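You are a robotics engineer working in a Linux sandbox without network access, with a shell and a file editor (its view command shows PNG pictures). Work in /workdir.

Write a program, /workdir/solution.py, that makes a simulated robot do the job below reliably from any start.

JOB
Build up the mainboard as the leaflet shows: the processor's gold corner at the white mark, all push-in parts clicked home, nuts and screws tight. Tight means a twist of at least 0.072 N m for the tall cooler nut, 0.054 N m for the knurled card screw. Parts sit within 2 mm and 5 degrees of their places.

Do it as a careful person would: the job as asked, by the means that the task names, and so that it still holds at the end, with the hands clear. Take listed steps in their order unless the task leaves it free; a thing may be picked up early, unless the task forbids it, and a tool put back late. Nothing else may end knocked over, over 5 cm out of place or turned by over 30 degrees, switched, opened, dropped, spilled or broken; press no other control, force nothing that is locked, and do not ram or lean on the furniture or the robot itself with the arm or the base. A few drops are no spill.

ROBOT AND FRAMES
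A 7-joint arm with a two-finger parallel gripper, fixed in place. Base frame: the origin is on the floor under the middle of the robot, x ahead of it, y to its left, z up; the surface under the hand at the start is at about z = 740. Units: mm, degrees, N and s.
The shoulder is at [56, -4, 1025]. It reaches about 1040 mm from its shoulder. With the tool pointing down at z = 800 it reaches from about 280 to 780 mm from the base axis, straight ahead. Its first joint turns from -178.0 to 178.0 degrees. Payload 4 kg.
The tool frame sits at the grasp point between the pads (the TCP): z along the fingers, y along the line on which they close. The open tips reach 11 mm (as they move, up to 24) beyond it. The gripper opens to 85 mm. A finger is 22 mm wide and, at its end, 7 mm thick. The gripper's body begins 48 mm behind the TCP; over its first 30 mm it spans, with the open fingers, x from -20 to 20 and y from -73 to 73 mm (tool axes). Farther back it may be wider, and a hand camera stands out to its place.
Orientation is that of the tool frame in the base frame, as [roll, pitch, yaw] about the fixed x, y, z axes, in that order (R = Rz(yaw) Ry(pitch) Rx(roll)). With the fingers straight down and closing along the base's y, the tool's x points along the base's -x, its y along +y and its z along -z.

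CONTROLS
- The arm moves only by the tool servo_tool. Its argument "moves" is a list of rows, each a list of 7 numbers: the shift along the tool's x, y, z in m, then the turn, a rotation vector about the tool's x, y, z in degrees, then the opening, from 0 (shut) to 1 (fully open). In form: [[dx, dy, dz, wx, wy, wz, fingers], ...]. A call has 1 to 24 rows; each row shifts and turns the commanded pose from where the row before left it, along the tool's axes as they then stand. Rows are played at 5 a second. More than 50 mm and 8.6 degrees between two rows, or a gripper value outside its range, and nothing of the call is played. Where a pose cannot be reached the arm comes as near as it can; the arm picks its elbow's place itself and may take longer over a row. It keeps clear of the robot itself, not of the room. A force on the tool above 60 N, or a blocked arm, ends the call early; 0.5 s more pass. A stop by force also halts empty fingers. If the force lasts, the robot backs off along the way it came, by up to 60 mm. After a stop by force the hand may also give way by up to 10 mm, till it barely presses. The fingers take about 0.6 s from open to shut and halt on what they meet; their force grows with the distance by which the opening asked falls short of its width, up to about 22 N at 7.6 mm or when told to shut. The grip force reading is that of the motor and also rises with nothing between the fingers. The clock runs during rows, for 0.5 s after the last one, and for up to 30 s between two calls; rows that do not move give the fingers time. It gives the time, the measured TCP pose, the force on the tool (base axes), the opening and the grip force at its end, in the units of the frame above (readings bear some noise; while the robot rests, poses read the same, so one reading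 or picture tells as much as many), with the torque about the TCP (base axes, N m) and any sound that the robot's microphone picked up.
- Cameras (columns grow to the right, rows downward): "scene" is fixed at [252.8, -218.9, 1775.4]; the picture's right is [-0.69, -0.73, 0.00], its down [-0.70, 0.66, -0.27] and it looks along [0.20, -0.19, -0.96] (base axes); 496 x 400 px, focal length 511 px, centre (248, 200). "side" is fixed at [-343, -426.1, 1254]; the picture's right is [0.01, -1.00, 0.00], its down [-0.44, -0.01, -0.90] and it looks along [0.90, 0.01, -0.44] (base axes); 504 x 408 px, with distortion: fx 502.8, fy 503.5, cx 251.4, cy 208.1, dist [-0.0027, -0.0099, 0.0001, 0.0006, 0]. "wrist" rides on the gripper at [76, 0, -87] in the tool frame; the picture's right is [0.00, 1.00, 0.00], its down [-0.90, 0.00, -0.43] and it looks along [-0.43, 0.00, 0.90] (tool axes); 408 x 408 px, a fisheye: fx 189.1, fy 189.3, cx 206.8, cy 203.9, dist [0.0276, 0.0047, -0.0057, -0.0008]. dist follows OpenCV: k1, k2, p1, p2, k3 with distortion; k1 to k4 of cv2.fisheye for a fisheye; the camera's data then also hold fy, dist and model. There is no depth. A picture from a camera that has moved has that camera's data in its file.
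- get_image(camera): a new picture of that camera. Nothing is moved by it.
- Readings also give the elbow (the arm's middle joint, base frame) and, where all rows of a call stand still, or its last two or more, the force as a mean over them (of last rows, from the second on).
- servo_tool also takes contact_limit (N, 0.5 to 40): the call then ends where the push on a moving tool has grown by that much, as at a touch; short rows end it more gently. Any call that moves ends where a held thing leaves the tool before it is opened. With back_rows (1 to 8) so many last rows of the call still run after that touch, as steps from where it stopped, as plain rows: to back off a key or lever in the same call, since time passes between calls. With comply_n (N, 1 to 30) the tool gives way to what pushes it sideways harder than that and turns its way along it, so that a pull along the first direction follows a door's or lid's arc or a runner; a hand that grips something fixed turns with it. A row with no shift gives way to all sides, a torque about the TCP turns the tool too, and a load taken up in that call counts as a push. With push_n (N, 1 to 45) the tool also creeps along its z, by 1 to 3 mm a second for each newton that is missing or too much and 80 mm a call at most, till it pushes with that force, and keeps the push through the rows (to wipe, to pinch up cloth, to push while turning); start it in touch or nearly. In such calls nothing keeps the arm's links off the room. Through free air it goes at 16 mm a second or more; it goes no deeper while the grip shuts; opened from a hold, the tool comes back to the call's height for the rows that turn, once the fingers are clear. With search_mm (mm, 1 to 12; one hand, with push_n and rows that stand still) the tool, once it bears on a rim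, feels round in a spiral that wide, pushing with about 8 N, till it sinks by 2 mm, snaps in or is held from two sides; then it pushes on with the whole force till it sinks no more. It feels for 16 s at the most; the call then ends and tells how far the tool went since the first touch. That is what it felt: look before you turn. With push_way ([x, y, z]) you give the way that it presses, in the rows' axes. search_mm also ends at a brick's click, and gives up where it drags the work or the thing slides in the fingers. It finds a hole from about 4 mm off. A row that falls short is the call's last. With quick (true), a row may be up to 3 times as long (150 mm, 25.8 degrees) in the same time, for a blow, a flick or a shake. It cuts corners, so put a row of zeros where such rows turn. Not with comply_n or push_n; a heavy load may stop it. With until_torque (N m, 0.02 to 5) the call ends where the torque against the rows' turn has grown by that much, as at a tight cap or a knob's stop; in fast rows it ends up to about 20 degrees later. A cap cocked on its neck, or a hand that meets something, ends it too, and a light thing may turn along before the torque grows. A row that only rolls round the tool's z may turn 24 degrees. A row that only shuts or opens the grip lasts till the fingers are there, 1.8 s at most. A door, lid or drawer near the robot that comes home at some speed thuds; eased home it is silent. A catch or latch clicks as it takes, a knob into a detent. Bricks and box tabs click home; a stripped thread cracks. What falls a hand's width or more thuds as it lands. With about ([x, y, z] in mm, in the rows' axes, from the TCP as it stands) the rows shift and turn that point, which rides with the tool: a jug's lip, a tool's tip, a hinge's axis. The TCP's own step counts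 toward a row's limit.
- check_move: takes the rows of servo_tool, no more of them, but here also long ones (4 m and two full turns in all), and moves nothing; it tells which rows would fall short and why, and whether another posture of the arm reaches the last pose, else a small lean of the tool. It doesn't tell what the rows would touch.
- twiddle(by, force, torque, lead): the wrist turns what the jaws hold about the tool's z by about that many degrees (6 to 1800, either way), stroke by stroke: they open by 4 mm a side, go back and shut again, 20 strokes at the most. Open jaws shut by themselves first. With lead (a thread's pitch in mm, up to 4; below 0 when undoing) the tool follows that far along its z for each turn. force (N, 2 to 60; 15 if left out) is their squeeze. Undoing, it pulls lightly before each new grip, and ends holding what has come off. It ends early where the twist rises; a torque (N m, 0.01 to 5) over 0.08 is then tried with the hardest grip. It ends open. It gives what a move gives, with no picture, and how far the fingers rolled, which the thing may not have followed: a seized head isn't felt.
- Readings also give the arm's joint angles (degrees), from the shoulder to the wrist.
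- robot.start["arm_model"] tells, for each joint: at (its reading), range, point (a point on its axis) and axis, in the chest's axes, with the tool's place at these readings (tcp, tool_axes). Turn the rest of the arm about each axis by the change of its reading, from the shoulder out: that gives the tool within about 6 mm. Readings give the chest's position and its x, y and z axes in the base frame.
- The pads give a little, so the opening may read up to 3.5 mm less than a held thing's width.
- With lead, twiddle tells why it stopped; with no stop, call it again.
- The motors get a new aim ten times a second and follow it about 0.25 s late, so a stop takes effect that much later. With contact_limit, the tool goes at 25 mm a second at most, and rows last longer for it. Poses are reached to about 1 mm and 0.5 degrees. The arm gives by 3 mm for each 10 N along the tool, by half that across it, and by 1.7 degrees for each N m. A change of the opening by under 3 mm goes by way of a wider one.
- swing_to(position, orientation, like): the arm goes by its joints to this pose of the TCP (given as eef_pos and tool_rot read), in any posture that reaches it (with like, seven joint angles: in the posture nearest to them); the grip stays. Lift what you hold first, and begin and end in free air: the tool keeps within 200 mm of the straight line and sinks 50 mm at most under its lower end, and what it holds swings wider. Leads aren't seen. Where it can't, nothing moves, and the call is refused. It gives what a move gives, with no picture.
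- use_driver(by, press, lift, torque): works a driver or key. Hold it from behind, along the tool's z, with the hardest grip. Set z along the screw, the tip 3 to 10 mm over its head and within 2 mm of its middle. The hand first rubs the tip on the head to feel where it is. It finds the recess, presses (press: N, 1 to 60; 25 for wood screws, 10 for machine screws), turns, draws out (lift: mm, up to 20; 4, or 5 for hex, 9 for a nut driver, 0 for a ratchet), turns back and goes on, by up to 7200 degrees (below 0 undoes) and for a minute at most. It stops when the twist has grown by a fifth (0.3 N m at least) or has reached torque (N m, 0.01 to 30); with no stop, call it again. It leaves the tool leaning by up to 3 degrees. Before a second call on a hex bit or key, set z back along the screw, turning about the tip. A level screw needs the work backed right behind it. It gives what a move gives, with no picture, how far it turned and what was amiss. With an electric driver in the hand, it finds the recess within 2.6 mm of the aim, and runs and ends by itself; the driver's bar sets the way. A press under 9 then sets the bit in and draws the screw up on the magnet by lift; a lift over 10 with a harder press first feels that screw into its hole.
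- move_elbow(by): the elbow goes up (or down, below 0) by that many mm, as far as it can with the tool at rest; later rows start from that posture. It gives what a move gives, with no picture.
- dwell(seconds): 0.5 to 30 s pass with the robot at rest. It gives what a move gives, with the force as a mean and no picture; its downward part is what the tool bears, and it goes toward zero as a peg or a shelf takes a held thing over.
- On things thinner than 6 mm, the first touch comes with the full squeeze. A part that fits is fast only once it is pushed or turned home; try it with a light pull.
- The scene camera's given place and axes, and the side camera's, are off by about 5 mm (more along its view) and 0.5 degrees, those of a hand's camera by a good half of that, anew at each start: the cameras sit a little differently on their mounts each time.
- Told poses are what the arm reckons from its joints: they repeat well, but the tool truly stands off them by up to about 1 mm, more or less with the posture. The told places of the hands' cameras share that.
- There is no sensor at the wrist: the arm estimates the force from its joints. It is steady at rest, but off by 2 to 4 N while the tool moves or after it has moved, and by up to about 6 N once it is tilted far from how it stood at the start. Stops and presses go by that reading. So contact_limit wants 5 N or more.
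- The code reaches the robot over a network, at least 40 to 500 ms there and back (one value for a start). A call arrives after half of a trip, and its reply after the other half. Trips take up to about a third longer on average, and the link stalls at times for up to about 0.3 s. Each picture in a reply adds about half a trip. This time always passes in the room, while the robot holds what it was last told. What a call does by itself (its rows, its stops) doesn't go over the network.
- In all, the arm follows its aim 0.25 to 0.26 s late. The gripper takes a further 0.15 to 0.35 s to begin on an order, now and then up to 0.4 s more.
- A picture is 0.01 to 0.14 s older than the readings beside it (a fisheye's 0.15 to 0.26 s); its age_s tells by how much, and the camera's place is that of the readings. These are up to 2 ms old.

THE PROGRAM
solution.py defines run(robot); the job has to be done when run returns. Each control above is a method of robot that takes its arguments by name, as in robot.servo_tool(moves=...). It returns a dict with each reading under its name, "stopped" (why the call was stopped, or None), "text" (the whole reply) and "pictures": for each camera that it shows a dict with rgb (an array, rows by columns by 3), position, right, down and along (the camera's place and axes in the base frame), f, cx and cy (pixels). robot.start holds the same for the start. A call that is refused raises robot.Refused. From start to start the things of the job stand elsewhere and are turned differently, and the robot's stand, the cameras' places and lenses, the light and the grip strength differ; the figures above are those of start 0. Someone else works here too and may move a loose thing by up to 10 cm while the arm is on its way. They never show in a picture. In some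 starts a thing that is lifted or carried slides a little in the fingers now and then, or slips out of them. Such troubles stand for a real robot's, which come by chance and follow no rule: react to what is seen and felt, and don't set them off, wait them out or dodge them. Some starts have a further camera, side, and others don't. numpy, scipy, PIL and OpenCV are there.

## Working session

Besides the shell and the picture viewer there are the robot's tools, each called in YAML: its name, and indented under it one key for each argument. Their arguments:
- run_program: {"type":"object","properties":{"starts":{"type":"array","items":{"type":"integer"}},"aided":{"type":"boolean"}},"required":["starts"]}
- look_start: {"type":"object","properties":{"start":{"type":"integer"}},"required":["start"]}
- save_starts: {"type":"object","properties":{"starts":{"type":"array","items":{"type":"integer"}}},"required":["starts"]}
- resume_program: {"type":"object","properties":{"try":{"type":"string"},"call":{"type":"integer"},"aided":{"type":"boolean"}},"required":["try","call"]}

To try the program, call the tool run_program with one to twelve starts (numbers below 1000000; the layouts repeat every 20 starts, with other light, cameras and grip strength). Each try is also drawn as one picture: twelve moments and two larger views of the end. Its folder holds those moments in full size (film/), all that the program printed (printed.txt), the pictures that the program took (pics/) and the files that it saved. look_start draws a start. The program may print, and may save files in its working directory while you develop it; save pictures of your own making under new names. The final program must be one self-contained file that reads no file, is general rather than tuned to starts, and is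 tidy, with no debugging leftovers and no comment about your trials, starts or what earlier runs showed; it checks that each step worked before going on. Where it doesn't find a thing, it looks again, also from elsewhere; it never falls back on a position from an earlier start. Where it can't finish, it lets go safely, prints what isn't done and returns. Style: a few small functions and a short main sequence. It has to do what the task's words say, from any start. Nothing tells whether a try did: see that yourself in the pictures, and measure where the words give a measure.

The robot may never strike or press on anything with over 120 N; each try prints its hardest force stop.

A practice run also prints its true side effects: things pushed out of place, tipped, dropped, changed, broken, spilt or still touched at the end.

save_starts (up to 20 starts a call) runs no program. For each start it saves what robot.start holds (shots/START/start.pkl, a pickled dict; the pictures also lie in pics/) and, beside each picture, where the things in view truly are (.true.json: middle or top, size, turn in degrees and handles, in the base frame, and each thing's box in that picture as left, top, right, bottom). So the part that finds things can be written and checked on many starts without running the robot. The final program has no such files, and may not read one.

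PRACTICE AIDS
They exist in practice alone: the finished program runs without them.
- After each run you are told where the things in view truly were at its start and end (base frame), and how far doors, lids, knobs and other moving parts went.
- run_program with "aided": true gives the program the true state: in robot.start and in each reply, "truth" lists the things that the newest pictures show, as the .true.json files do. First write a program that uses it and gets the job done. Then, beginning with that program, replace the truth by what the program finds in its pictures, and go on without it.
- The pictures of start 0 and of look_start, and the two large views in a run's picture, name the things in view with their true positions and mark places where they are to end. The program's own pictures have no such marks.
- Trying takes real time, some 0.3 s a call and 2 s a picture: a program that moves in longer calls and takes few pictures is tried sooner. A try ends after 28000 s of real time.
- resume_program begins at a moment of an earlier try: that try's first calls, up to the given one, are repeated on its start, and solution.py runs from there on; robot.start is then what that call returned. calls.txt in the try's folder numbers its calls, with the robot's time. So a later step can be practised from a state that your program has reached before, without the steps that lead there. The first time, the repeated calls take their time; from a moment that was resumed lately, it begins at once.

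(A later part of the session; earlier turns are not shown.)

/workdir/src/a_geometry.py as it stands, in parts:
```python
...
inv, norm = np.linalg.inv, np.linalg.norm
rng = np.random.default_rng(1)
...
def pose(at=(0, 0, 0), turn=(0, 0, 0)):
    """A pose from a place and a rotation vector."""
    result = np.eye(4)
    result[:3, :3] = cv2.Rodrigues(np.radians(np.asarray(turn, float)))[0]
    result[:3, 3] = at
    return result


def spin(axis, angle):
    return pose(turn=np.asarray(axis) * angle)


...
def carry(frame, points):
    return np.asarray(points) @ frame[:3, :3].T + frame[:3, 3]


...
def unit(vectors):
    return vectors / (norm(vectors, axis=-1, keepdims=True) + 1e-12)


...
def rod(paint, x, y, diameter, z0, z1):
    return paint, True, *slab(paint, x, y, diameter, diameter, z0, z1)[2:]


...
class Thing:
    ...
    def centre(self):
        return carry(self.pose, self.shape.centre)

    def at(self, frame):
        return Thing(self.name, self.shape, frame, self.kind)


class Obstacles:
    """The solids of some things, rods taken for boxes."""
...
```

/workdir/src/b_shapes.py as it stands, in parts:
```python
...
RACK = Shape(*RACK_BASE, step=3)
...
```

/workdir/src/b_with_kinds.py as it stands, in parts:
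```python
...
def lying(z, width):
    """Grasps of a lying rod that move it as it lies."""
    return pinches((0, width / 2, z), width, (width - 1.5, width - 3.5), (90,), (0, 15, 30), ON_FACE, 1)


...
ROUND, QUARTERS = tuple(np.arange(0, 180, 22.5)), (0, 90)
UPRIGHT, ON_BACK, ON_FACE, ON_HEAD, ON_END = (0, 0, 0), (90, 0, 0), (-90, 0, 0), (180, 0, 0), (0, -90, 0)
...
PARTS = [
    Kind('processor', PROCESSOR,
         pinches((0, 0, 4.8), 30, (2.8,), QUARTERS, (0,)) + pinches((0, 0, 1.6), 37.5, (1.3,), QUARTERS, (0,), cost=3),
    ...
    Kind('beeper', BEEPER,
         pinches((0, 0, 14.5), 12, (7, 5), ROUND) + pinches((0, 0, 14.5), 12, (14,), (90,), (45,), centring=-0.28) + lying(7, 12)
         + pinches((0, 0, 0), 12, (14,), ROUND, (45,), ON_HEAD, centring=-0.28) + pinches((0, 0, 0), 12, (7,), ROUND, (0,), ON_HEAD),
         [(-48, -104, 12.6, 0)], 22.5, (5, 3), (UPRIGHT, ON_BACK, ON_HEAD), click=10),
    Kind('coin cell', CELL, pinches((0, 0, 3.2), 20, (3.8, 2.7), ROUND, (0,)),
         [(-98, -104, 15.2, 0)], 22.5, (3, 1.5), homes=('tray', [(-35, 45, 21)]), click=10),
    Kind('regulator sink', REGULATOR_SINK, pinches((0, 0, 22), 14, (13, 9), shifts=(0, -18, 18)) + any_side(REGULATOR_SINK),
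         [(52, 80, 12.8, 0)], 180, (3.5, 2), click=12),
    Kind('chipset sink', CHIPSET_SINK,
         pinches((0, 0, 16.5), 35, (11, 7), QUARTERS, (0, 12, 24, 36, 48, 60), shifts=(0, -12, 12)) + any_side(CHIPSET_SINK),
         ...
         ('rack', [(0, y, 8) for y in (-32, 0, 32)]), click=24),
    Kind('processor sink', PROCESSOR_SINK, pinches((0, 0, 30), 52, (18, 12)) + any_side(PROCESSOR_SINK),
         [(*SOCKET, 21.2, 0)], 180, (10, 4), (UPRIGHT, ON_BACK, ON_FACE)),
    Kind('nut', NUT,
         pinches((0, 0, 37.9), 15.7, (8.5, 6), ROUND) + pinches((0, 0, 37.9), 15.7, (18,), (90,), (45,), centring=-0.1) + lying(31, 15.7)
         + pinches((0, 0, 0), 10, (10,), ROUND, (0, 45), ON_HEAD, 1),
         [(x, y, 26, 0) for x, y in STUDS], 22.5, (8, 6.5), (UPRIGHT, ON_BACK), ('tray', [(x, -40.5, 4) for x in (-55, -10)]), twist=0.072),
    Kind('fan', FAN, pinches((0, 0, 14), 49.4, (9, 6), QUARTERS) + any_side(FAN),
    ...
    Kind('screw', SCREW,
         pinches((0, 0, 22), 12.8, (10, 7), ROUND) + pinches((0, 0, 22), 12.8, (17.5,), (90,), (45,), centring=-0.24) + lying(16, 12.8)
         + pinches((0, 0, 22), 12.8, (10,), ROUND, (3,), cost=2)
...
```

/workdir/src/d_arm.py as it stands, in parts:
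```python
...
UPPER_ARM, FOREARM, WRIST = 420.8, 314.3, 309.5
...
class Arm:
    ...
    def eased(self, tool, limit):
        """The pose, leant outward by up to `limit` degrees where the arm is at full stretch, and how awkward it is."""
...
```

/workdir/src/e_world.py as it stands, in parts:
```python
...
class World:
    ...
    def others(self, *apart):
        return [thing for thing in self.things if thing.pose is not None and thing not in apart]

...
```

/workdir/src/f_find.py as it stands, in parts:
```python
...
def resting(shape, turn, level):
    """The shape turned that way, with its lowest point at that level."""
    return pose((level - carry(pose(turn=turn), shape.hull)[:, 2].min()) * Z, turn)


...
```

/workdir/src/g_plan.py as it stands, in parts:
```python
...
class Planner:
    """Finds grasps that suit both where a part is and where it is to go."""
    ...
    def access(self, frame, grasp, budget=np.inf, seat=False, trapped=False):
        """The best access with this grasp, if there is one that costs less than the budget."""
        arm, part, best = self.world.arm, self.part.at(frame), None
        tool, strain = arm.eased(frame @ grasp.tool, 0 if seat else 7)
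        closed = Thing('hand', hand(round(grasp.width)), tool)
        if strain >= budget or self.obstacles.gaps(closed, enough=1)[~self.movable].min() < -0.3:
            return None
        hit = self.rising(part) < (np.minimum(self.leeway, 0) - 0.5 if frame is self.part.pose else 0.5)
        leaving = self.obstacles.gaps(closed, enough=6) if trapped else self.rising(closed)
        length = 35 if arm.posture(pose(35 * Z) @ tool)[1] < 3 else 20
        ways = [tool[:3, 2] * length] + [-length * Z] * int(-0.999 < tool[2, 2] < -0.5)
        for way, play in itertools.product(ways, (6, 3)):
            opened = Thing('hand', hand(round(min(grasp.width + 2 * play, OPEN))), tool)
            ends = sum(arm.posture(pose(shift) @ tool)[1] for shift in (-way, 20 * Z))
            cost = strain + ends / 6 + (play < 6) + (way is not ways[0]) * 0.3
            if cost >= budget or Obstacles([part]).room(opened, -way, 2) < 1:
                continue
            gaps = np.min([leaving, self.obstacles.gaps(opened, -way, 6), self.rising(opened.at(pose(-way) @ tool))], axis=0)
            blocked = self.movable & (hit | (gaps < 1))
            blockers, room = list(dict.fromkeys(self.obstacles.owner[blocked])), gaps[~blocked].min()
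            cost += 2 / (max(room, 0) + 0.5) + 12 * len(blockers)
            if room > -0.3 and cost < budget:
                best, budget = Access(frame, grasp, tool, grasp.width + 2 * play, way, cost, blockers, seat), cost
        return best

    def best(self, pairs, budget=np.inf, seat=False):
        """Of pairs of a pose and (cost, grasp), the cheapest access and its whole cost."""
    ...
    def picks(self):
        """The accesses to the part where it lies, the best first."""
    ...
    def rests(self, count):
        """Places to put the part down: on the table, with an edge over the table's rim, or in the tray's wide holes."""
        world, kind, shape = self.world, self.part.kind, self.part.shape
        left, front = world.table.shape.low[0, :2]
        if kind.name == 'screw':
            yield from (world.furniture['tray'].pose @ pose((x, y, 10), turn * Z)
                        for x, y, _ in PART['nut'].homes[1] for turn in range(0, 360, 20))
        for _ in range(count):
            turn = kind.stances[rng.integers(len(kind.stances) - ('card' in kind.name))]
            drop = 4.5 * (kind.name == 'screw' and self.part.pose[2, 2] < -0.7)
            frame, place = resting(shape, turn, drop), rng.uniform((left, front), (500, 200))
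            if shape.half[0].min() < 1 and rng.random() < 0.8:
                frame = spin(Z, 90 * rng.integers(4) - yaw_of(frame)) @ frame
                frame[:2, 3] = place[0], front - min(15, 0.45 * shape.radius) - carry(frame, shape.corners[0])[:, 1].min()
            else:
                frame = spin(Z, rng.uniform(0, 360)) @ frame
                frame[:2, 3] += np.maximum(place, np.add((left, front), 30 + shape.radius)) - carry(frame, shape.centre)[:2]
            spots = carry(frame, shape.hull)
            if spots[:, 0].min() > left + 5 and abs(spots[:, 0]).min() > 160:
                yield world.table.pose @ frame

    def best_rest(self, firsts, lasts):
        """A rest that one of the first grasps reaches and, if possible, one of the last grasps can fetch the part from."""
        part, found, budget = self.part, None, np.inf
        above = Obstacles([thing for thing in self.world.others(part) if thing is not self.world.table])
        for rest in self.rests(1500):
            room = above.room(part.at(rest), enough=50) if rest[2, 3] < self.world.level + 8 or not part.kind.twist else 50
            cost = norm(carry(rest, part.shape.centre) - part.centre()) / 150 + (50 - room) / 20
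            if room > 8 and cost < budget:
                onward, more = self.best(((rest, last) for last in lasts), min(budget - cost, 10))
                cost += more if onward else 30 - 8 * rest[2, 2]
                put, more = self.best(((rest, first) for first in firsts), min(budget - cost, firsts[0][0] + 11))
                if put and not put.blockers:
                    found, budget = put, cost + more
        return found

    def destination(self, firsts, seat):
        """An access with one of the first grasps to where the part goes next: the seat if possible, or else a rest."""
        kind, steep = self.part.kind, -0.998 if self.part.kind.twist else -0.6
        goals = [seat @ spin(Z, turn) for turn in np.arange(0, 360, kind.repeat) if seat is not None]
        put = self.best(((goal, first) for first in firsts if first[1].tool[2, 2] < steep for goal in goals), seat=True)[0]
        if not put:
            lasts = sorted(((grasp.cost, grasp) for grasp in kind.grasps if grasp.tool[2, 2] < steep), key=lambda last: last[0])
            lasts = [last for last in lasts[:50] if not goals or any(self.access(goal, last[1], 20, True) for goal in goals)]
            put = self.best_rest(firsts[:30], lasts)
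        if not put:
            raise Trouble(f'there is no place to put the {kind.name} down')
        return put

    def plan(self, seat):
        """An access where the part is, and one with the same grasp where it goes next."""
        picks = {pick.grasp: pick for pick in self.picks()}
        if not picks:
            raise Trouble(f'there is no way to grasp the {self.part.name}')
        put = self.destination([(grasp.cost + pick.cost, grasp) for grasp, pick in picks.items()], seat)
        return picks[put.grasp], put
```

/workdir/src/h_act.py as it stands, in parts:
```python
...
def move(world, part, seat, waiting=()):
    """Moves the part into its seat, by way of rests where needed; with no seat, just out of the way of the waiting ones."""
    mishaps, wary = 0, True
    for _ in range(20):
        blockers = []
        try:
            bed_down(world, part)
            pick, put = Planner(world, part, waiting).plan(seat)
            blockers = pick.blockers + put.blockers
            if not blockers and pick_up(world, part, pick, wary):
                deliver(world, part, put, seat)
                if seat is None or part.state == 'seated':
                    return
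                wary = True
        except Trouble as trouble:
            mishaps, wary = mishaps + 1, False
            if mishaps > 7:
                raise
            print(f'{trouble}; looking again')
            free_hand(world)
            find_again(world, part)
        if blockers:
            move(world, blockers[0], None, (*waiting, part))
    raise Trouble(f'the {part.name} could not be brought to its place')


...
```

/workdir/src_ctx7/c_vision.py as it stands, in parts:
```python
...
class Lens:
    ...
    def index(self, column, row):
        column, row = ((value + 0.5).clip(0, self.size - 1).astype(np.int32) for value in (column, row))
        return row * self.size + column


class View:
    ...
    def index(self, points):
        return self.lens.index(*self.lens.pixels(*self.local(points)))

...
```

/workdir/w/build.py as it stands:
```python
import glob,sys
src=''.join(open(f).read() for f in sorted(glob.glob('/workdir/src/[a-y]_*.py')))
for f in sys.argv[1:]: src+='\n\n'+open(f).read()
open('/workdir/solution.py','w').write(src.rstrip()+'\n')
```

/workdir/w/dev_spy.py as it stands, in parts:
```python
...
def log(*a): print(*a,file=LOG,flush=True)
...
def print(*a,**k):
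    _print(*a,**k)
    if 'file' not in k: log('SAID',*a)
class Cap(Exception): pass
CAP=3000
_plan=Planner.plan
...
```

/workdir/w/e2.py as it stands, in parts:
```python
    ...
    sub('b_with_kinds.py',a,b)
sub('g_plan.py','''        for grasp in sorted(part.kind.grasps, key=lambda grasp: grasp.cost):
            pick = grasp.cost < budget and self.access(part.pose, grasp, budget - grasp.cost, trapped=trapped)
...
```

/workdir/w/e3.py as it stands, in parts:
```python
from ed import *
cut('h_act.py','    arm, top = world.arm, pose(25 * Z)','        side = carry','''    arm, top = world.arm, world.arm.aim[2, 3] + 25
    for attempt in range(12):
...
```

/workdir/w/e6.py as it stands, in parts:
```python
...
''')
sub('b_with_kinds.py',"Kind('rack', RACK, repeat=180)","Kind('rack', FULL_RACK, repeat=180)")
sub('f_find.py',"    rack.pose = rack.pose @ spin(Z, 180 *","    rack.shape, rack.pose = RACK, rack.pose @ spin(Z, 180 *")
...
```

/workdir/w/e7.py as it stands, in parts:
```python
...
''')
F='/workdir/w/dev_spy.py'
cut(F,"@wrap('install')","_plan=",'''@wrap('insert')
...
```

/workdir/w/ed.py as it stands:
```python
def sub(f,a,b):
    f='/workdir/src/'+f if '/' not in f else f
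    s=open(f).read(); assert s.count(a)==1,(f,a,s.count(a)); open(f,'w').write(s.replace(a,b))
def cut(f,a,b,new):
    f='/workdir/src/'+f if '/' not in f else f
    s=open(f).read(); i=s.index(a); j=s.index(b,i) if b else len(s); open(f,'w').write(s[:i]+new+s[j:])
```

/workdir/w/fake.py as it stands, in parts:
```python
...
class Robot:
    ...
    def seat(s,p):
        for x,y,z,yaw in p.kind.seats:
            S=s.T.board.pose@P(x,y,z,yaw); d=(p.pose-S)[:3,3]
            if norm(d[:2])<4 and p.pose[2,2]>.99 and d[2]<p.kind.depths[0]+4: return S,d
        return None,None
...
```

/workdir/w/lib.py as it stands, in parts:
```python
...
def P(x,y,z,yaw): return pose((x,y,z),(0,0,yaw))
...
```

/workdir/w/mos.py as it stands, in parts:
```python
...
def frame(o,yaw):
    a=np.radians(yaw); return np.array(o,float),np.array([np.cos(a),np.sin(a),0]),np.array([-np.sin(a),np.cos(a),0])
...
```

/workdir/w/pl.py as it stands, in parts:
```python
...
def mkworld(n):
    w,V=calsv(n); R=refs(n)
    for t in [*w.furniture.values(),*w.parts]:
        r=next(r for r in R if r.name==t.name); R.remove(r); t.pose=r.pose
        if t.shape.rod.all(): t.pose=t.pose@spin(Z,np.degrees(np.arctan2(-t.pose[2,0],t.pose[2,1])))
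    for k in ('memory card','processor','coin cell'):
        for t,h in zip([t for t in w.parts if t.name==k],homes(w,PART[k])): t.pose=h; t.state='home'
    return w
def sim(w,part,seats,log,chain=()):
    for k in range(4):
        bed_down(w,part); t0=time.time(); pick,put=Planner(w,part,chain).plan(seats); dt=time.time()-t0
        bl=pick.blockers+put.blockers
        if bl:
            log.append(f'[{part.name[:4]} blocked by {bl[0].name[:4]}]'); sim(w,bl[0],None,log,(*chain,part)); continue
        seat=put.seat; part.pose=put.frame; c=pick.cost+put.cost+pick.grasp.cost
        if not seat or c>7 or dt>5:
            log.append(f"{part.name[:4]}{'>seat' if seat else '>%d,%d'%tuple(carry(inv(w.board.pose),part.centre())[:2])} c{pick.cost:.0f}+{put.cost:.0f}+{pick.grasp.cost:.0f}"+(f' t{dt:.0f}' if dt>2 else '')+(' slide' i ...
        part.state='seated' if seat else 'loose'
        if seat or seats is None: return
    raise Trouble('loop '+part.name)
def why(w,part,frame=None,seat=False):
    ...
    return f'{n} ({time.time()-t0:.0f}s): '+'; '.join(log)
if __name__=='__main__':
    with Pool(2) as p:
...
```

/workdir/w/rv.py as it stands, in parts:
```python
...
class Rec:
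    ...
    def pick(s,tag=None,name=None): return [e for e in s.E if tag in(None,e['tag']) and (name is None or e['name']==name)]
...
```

```bash
cd /workdir/w; export OMP_NUM_THREADS=1 OPENBLAS_NUM_THREADS=1; cat > e8.py <<'E'
from ed import *
cut('g_plan.py','    def best_rest(self','    def destination(self','''    def onward(self, rest, lasts, budget):
        """What it costs to go on from a rest: with one of the last grasps, or else by tipping the part toward upright."""
        access, cost = self.best(((rest, last) for last in lasts), min(budget, 10))
        if access:
            return cost
        detour, halfway = 20 - 8 * rest[2, 2], -np.cos(np.arccos(rest[2, 2].clip(-1, 1)) - np.pi / 4)
        tipping = [(rest, (grasp.cost, grasp)) for grasp in self.part.kind.grasps if abs(grasp.tool[2, 2] - halfway) < 0.01]
        return detour + self.best(tipping, min(budget - detour, 8))[1]

    def best_rest(self, firsts, lasts):
        """A rest that one of the first grasps reaches, and from which the part is best taken on."""
        part, found, budget = self.part, None, np.inf
        above = Obstacles([thing for thing in self.world.others(part) if thing is not self.world.table])
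        for rest in self.rests(1500):
            room = above.room(part.at(rest), enough=50) if rest[2, 3] < self.world.level + 8 or not part.kind.twist else 50
            cost = norm(carry(rest, part.shape.centre) - part.centre()) / 150 + (50 - room) / 20
            if room > 8 and cost < budget:
                cost += self.onward(rest, lasts, budget - cost)
                put, more = self.best(((rest, first) for first in firsts), min(budget - cost, firsts[0][0] + 11))
                if put and not put.blockers:
                    found, budget = put, cost + more
        return found

''')
sub('g_plan.py','''        tool, strain = arm.eased(frame @ grasp.tool, 0 if seat else 7)
''','''        if frame[2, :3] @ grasp.tool[:3, 2] > 0.35:
            return None
        tool, strain = arm.eased(frame @ grasp.tool, 0 if seat else 7)
''')
sub('g_plan.py','''        return picks[put.grasp], put
''','''        return picks[put.grasp], put


def shut_in(world, part, seat):
    """The loose parts that would be much harder to grasp with this one in its seat."""
    def hardship():
        return np.array([min((pick.grasp.cost + pick.cost for pick in Planner(world, other).picks()), default=99) for other in near])

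    near = [other for other in world.parts if other.state == 'loose' and other is not part
            and Obstacles([part.at(seat)]).room(other, enough=70) < 70]
    before, now = hardship(), (part.pose, part.state)
    part.pose, part.state = seat, 'seated'
    after, (part.pose, part.state) = hardship(), now
    return list(itertools.compress(near, after > before + 3))
''')
sub('h_act.py',"blockers = pick.blockers + put.blockers\n","blockers = pick.blockers + put.blockers + (shut_in(world, part, seat) if put.seat else [])\n")
sub('/workdir/w/pl.py',"bl=pick.blockers+put.blockers\n","bl=pick.blockers+put.blockers+(shut_in(w,part,seats) if put.seat else [])\n")
sub('/workdir/w/pl.py',"for k in range(4):","for k in range(7):")
E
python3 e8.py; time python3 pl.py
```

```text
0 (31s): [beep blocked by netw]; netw>440,-208 c0+0+1 t2; memo>seat c3+3+1; memo>seat c4+4+2; scre>474,-38 c1+1+2 t8
1 (88s): beep>176,-20 c1+2+2 t6; memo>seat c3+4+1; [fan blocked by netw]; netw>-333,-210 c0+0+1 t3; [netw blocked by grap]; grap>245,-209 c0+2+0 t3; scre>171,-89 c1+0+0 t12; scre>166,-101 c0+0+0 t13; scre>170,-109 c0+0+0 t12; scre>174,-148 c0+0+0 t13; scre>237,-178 c3+2+2 t11; scre>222,-178 c0+1+1 t5
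2 (24s): [proc blocked by grap]; grap>289,-211 c1+0+0 t2; memo>seat c4+3+0; netw>-326,-210 c0+2+1 t2
3 (18s): netw>-331,-202 c0+1+1 t3; [netw blocked by grap]; grap>351,-203 c1+0+5 t4 slide
4 (29s): [proc blocked by grap]; grap>351,-211 c0+0+3 t4; [beep blocked by netw]; netw>-336,-209 c0+1+2 t3; memo>seat c4+3+1; memo>seat c3+4+0
5 (24s): [beep blocked by grap]; grap>323,-208 c0+2+0 t3; netw>-331,-210 c2+0+1 t2
6 (30s): [proc blocked by grap]; grap>478,-214 c1+0+12 t3; memo>seat c3+4+1; memo>seat c3+4+2; netw>-320,-210 c0+2+1
7 (26s): memo>seat c3+4+1; netw>-336,-212 c0+0+1; [netw blocked by grap]; grap>256,-211 c1+0+1 t3
8 (33s): [beep blocked by netw]; netw>293,-206 c0+2+1 t3; grap>241,-206 c1+0+1 t3
9 (17s): memo>seat c3+4+1; !!!there is no way to grasp the memory card[-0. -0.  1.]{'reach': 68}; netw>379,-208 c1+10+2 t4 slide; grap>245,-208 c1+0+2 t3
10 (39s): netw>-263,-217 c0+0+5 t4; [netw blocked by grap]; grap>297,-215 c5+4+8 t4 slide
11 (18s): [coin blocked by netw]; netw>252,-205 c1+0+1 t3; grap>-303,-208 c2+0+0
12 (23s): [proc blocked by grap]; grap>484,-214 c8+0+3 t3; netw>-330,-213 c0+2+1 t2
13 (29s): [beep blocked by grap]; [grap blocked by netw]; netw>445,-208 c1+0+1 t2; grap>-356,-172 c0+0+0; grap>-310,-208 c0+0+1
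14 (20s): [proc blocked by netw]; netw>266,-208 c0+0+1
15 (25s): [coin blocked by grap]; grap>-272,-212 c1+0+2 t3; memo>seat c3+4+1; grap>412,-211 c1+0+0 t3; scre>176,-35 c1+0+2 t6
16 (22s): [proc blocked by grap]; grap>417,-205 c1+0+2 t2; memo>seat c3+4+1; netw>213,-205 c2+0+3 t3
17 (13s): [proc blocked by grap]; grap>456,-204 c2+0+0 t2; memo>seat c3+3+1; memo>seat c3+4+2; netw>-323,-203 c0+0+1
18 (23s): [fan blocked by grap]; grap>247,-211 c0+0+0 t2; netw>-223,-186 c5+1+6 t6; netw>-276,-212 c1+3+1 t2
19 (16s): [proc blocked by netw]; netw>-250,-211 c0+1+0 t2; grap>-283,-211 c7+0+2 t3
real	4m59.243s
user	9m37.498s
sys	0m12.839s
```

```bash
cd /workdir/w; export OMP_NUM_THREADS=1 OPENBLAS_NUM_THREADS=1; python3 - <<'E'
from pl import *
for n in (9,2,19,0):
    w=mkworld(n)
    for p in w.parts:
        if p.name=='memory card':
            c=p.centre(); r=unit((c-w.arm.shoulder)*(X+Y)); print(n,c,'dist',norm((c-w.arm.shoulder)[:2]).round(),'radial in card frame',p.pose[:3,:3].T@r,why(w,p))
    if n==9:
        L=[]
        for g in p.kind.grasps:
            T=p.pose@g.tool; L.append((norm(T[:3,3]-WRIST*T[:3,2]-w.arm.shoulder).round(),round(g.cost,1),T[:3,2].round(2).tolist(),w.arm.eased(T,7)[1]))
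        print(*sorted(L)[:8],sep='\n'); print(w.arm.shoulder)
E
```

```text
9 [ 186.19 -686.36  763.3 ] dist 698.0 radial in card frame [0.25 0.97 0.  ] {'OK': 74, 'reach': 34, 'closed rack10': 12, 'other': 2, 'closed tray0': 8, 'closed board14': 2, 'closed board68': 2, 'closed board59': 2}
9 [ 199.71 -715.37  763.3 ] dist 729.0 radial in card frame [0.24 0.97 0.  ] {'OK': 56, 'closed rack11': 20, 'reach': 48, 'closed tray0': 6, 'closed board14': 2, 'closed board68': 2, 'closed board54': 2}
9 [ 213.22 -744.38  763.3 ] dist 760.0 radial in card frame [0.23 0.97 0.  ] {'closed rack12': 54, 'reach': 68, 'closed leaflet0': 2, 'closed tray0': 4, 'closed board8': 2, 'closed board58': 2, 'closed tray6': 2, 'closed board29': 2}
(np.float64(338.0), np.float64(2.4), [0.01, -0.74, -0.67], 0.0)
(np.float64(338.0), np.float64(2.4), [0.01, -0.74, -0.67], inf)
(np.float64(338.0), np.float64(3.1), [0.01, -0.74, -0.67], 0.0)
(np.float64(338.0), np.float64(3.1), [0.01, -0.74, -0.67], inf)
(np.float64(363.0), np.float64(3.1), [-0.28, -0.69, -0.67], 0.0)
(np.float64(363.0), np.float64(3.1), [-0.28, -0.69, -0.67], inf)
(np.float64(364.0), np.float64(2.4), [-0.28, -0.69, -0.67], 0.0)
(np.float64(364.0), np.float64(2.4), [-0.28, -0.69, -0.67], inf)
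[  60.2    0.  1024.7]
2 [ 224.55 -638.48  763.46] dist 659.0 radial in card frame [0.03 1.   0.  ] {'OK': 108, 'reach': 14, 'closed board0': 2, 'closed board14': 2, 'closed tray0': 6, 'closed board55': 2, 'closed board80': 2}
2 [ 233.53 -669.2   763.46] dist 691.0 radial in card frame [0.03 1.   0.  ] {'OK': 96, 'closed rack11': 10, 'closed leaflet0': 2, 'reach': 14, 'closed board0': 2, 'closed board8': 2, 'closed tray0': 6, 'closed board54': 2, 'closed board47': 2}
2 [ 242.51 -699.91  763.46] dist 723.0 radial in card frame [0.03 1.   0.  ] {'OK': 32, 'other': 14, 'closed rack12': 38, 'reach': 38, 'closed board0': 2, 'closed board4': 2, 'closed tray0': 4, 'closed board54': 2, 'closed tray5': 2, 'closed board73': 2}
19 [ 378.03 -570.42  762.06] dist 653.0 radial in card frame [ 0.19  0.98 -0.  ] {'OK': 97, 'closed rack10': 8, 'closed board11': 2, 'closed board12': 1, 'reach': 14, 'closed tray0': 4, 'closed board80': 2, 'closed board0': 2, 'closed tray6': 2, 'closed board56': 2, 'closed tray1': 1, 'closed table0': 1}
19 [ 398.72 -594.83  762.06] dist 685.0 radial in card frame [ 0.18  0.98 -0.  ] {'OK': 84, 'closed rack11': 12, 'other': 4, 'reach': 22, 'closed tray0': 7, 'closed board47': 2, 'closed board0': 2, 'closed board55': 2, 'closed table0': 1}
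19 [ 419.41 -619.25  762.06] dist 716.0 radial in card frame [ 0.18  0.98 -0.  ] {'OK': 68, 'reach': 34, 'closed rack12': 20, 'closed tray0': 6, 'closed board14': 2, 'closed board62': 2, 'closed board54': 2, 'closed table0': 2}
0 [ 366.91 -633.32  762.64] dist 704.0 radial in card frame [0.36 0.93 0.  ] {'OK': 63, 'reach': 44, 'closed rack10': 12, 'other': 2, 'closed board12': 3, 'closed tray0': 7, 'closed board61': 2, 'closed table0': 1, 'closed board68': 2}
0 [ 390.4  -655.05  762.64] dist 734.0 radial in card frame [0.35 0.94 0.  ] {'closed rack11': 16, 'OK': 49, 'reach': 56, 'closed board12': 3, 'closed tray6': 2, 'closed board57': 2, 'closed tray0': 6, 'closed board68': 2}
0 [ 413.9  -676.78  762.63] dist 764.0 radial in card frame [0.34 0.94 0.  ] {'closed rack12': 24, 'reach': 68, 'OK': 32, 'closed tray6': 2, 'closed board80': 2, 'closed tray0': 5, 'closed table0': 1, 'closed board68': 2}
```

```bash
cd /workdir/w; export OMP_NUM_THREADS=1 OPENBLAS_NUM_THREADS=1; cat > e9.py <<'E'
from ed import *
sub('/workdir/w/pl.py',"    for k in ('memory card'","    w.furniture['rack'].shape=RACK\n    for k in ('memory card'")
sub('b_with_kinds.py',"(14,), (90,), (45,), centring=-0.28) + lying(7, 12)","(14,), ROUND, (45,), centring=-0.28) + lying(7, 12)")
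sub('b_with_kinds.py',"(18,), (90,), (45,), centring=-0.1)","(18,), ROUND, (45,), centring=-0.1)")
sub('b_with_kinds.py',"(17.5,), (90,), (45,), centring=-0.24)","(17.5,), ROUND, (45,), centring=-0.24)")
sub('g_plan.py',"            frame, place = resting(shape, turn, drop), rng.uniform((left, front), (500, 200))\n","""            roll = spin(Z, 22.5 * rng.integers(16) * shape.rod.all())
            frame, place = resting(shape, turn, drop) @ roll, rng.uniform((left, front), (500, 200))
""")
E
python3 e9.py; cat > pl2.py <<'E'
"""rods in odd stances at random places"""
from pl import *
import lib
def go(a):
    n,name,turn=a; w=mkworld(n); r=np.random.default_rng(n); p=[p for p in w.parts if p.name==name][0]
    for q in w.parts:
        if q is p: break
        if q.kind is not p.kind and q.state!='seated':
            x,y,z,yaw=q.kind.seats[[o for o in w.parts if o.kind is q.kind].index(q)]; q.pose=w.board.pose@P(x,y,z,yaw); q.state='seated'
    while True:
        f=spin(Z,r.uniform(0,360))@resting(p.shape,turn,0); f[:2,3]=r.uniform((-350,-190),(380,180)); p.pose=w.board.pose@f
        if Obstacles(w.others(p,w.table)).room(p)>15: break
    p.state='loose'; log=[]; x,y,z,yaw=p.kind.seats[0]
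    try: sim(w,p,w.board.pose@P(x,y,z,yaw),log)
    except Trouble as e: log.append('!!!'+str(e))
    return f'{n} {name} {turn} {f[:2,3].round()}: '+'; '.join(log)
if __name__=='__main__':
    with Pool(2) as p:
        for r in p.imap(go,[(n,k,t) for n,(k,t) in enumerate([(k,t) for k in('beeper','screw','nut') for t in(ON_BACK,ON_BACK,ON_HEAD)]+[('fan',ON_BACK),('fan',ON_HEAD),('chipset sink',ON_BACK),('processor sink',ON_BACK),('regulator sink',ON_BACK),('memory card',ON_BACK),('memory card',ON_FACE),('coin cell',UPRIGHT),('processor',UPRIGHT)])]): print(r,flush=True)
E
time python3 pl2.py; python3 pl.py 1 9
```

```text
0 beeper (90, 0, 0) [-325.   80.]: beep>-357,-101 c3+2+2 t7; [beep blocked by netw]; netw>438,-208 c0+0+1
1 beeper (90, 0, 0) [  4. 173.]: beep>179,-95 c0+1+2 t12; beep>461,-181 c2+2+2 t7
2 beeper (180, 0, 0) [-310.  -88.]: beep>-299,-42 c0+0+0 t11; beep>-309,-40 c0+0+0 t11; beep>-329,-26 c0+0+0 t10; beep>-309,-31 c0+0+0 t10; beep>-359,-25 c0+0+0 t11; beep>-359,-19 c0+0+0 t11; beep>-354,-15 c0+0+0 t11; !!!loop beeper
3 screw (90, 0, 0) [-136. -189.]: scre>-346,-130 c3+1+2 t7
4 screw (90, 0, 0) [226. 174.]: scre>240,-176 c1+1+2 t12; scre>427,-180 c1+1+2 t6
5 screw (180, 0, 0) [-311.  -48.]: scre>-340,-10 c1+3+2 t13; scre>-350,-14 c0+1+2 t5
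6 nut (90, 0, 0) [-315. -113.]: nut>-343,-224 c1+0+1 t5; [nut blocked by grap]; grap>282,-213 c2+0+22 t5 slide
7 nut (90, 0, 0) [  97. -174.]: nut>258,-226 c1+0+1 t13
8 nut (180, 0, 0) [371. -72.]: nut>370,-248 c0+0+1 t16; nut>365,-221 c1+0+1 t9
9 fan (90, 0, 0) [ 320. -180.]: 
10 fan (180, 0, 0) [-266. -104.]: fan>-343,-165 c0+0+3 t6
11 chipset sink (90, 0, 0) [377. -20.]: [chip blocked by netw]; netw>250,-205 c1+0+1 t4
12 processor sink (90, 0, 0) [-212. -161.]: [proc blocked by grap]; grap>482,-214 c8+0+3 t3
13 regulator sink (90, 0, 0) [-348.  147.]: !!!there is no place to put the regulator sink down
14 memory card (90, 0, 0) [219. 176.]: memo>292,-220 c3+2+4 t6; [memo blocked by netw]; netw>445,-208 c1+0+1
15 memory card (-90, 0, 0) [335. 164.]: !!!there is no way to grasp the memory card
16 coin cell (0, 0, 0) [ 273. -174.]: 
17 processor (0, 0, 0) [-193.  -47.]: [proc blocked by grap]; grap>436,-204 c0+0+1 t2
1 (44s): beep>408,-181 c1+2+2 t8; [fan blocked by netw]; netw>-328,-210 c0+0+1 t3; [netw blocked by grap]; grap>245,-209 c0+2+0 t3; scre>218,-178 c1+4+2 t15; scre>428,-178 c0+0+2 t6
9 (18s): memo>seat c5+4+1; netw>368,-208 c1+9+2 t5 slide; grap>242,-208 c1+0+2 t3
real	2m31.013s
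user	4m44.366s
sys	0m10.976s
```

```bash
cd /workdir/w; export OMP_NUM_THREADS=1 OPENBLAS_NUM_THREADS=1; cat > e10.py <<'E'
from ed import *
sub('g_plan.py',"detour, halfway = 20 - 8 * rest[2, 2]","detour, halfway = 26 - 14 * rest[2, 2]")
sub('g_plan.py',"if shape.half[0].min() < 1 and rng.random() < 0.8:","if 'card' in kind.name and rng.random() < 0.8:")
sub('b_with_kinds.py',"180, (3.5, 2), click=12","180, (3.5, 2), (UPRIGHT, ON_BACK), click=12")
E
python3 e10.py; (timeout 570 python3 pl2.py > /tmp/pl2.out 2>&1 &) ; timeout 560 python3 fake.py 1 dev_spy.py 2>&1 | cut -c1-200; cat /tmp/pl2.out
```

```text
   t253 processor released at [ 0.1  0.4 -0.3] tilt 1.7 yaw -0.2
   t291 beeper put down 0.4 over the table [-0. -0.  1.]
   t333 beeper released at [-0.1  0.1 -0.2] tilt 0.2 yaw -0.0
   t353 coin cell released at [ 0.3 -0.1 -0.2] tilt 0.3 yaw -0.0
   t387 regulator sink released at [ 0.2  0.2 -0.5] tilt 0.3 yaw -0.2
   t425 chipset sink released at [ 0.1  0.1 -0. ] tilt 0.7 yaw 0.4
   !! t435 memory card in rack4 by 4.0 tcp [291.1  81.8  48.8]
   t448 memory card released at [ 0.4  0.4 -0.5] tilt 1.4 yaw 0.1
   t482 memory card released at [ 0.   0.8 -0.4] tilt 1.4 yaw -0.0
   t515 memory card released at [-0.3 -0.1 -0.4] tilt 0.1 yaw -0.0
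   t547 processor sink released at [ 0.1  0.1 -0.4] tilt 0.2 yaw 0.0
   t643 nut released at [ 0.1  0.2 -0.3] tilt 0.7 yaw 5.0
   t788 nut released at [ 0.3 -0.  -0.1] tilt 0.5 yaw 10.5
   t868 network card put down -0.7 over the table [0. 1. 0.]
   t901 fan released at [-0.2  0.1 -0.4] tilt 0.4 yaw 0.1
   t921 graphics card put down -0.0 over the table [ 0.  1. -0.]
   t980 network card released at [ 0.3  0.7 -0.4] tilt 0.3 yaw -0.2
   t1026 graphics card released at [-0.1  0.6 -0.1] tilt 0.4 yaw 0.1
   !! t1046 screw in tray0 by 7.0 tcp [272.6 -71.   43. ]
   t1118 screw released at [-0.1 -0.1 -0.5] tilt 0.2 yaw -0.4
   t1212 screw put down 4.6 over the table [0.9 0.5 0. ]
   !! t1230 screw in table0 by 2.3 tcp [ 219.  -171.5   28.6]
   t1250 screw put down 0.4 over the table [0. 0. 1.]
   t1357 screw released at [-0.   0.2 -0.2] tilt 0.6 yaw -7.5
t1419
sim 1419 s, real 220 s
0 beeper (90, 0, 0) [-325.   80.]: beep>-357,-101 c3+2+2 t11; [beep blocked by netw]; netw>438,-208 c0+0+1 t3
1 beeper (90, 0, 0) [  4. 173.]: beep>179,-95 c0+1+2 t21; beep>461,-181 c2+2+2 t11
2 beeper (180, 0, 0) [-310.  -88.]: beep>-256,-140 c4+2+2 t15; beep>-359,166 c2+2+2 t11
3 screw (90, 0, 0) [-136. -189.]: scre>-346,-130 c3+1+2 t11
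4 screw (90, 0, 0) [226. 174.]: scre>240,-176 c1+1+2 t17; scre>427,-180 c1+1+2 t12
5 screw (180, 0, 0) [-311.  -48.]: scre>-350,31 c1+3+2 t19; scre>-352,24 c0+0+2 t7
6 nut (90, 0, 0) [-315. -113.]: nut>-348,-170 c1+0+1 t6; [nut blocked by grap]; grap>282,-213 c2+0+22 t8 slide
7 nut (90, 0, 0) [  97. -174.]: nut>439,-157 c1+0+1 t10
8 nut (180, 0, 0) [371. -72.]: !!!there is no place to put the nut down
9 fan (90, 0, 0) [ 320. -180.]: 
10 fan (180, 0, 0) [-266. -104.]: fan>-278,-164 c0+0+3 t9
11 chipset sink (90, 0, 0) [377. -20.]: [chip blocked by netw]; netw>253,-205 c1+0+1 t6
12 processor sink (90, 0, 0) [-212. -161.]: [proc blocked by grap]; grap>481,-214 c8+0+3 t4
13 regulator sink (90, 0, 0) [-348.  147.]: regu>-332,176 c0+0+4 t7; regu>-332,179 c0+0+4 t6; regu>-332,178 c2+2+4 t7; regu>-332,145 c1+0+4 t5
14 memory card (90, 0, 0) [219. 176.]: memo>294,-220 c3+2+4 t9; [memo blocked by netw]; netw>448,-208 c1+0+1 t4
15 memory card (-90, 0, 0) [335. 164.]: !!!there is no way to grasp the memory card
16 coin cell (0, 0, 0) [ 273. -174.]: 
17 processor (0, 0, 0) [-193.  -47.]: [proc blocked by grap]; grap>456,-204 c2+0+0 t2
```

```bash
cd /workdir/w; python3 - <<'E'
from ed import *
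sub('b_with_kinds.py',"(8, 6.5), (UPRIGHT, ON_BACK), (","(8, 6.5), (UPRIGHT, ON_BACK, ON_HEAD),\n         (")
sub('/workdir/w/dev_spy.py',"CAP=3000","CAP=2700")
E
cd ..; python3 w/build.py w/dev_spy.py; python3 -m py_compile solution.py && wc solution.py; cp -r src src_run15
```

```text
 1863 12400 99025 solution.py
```

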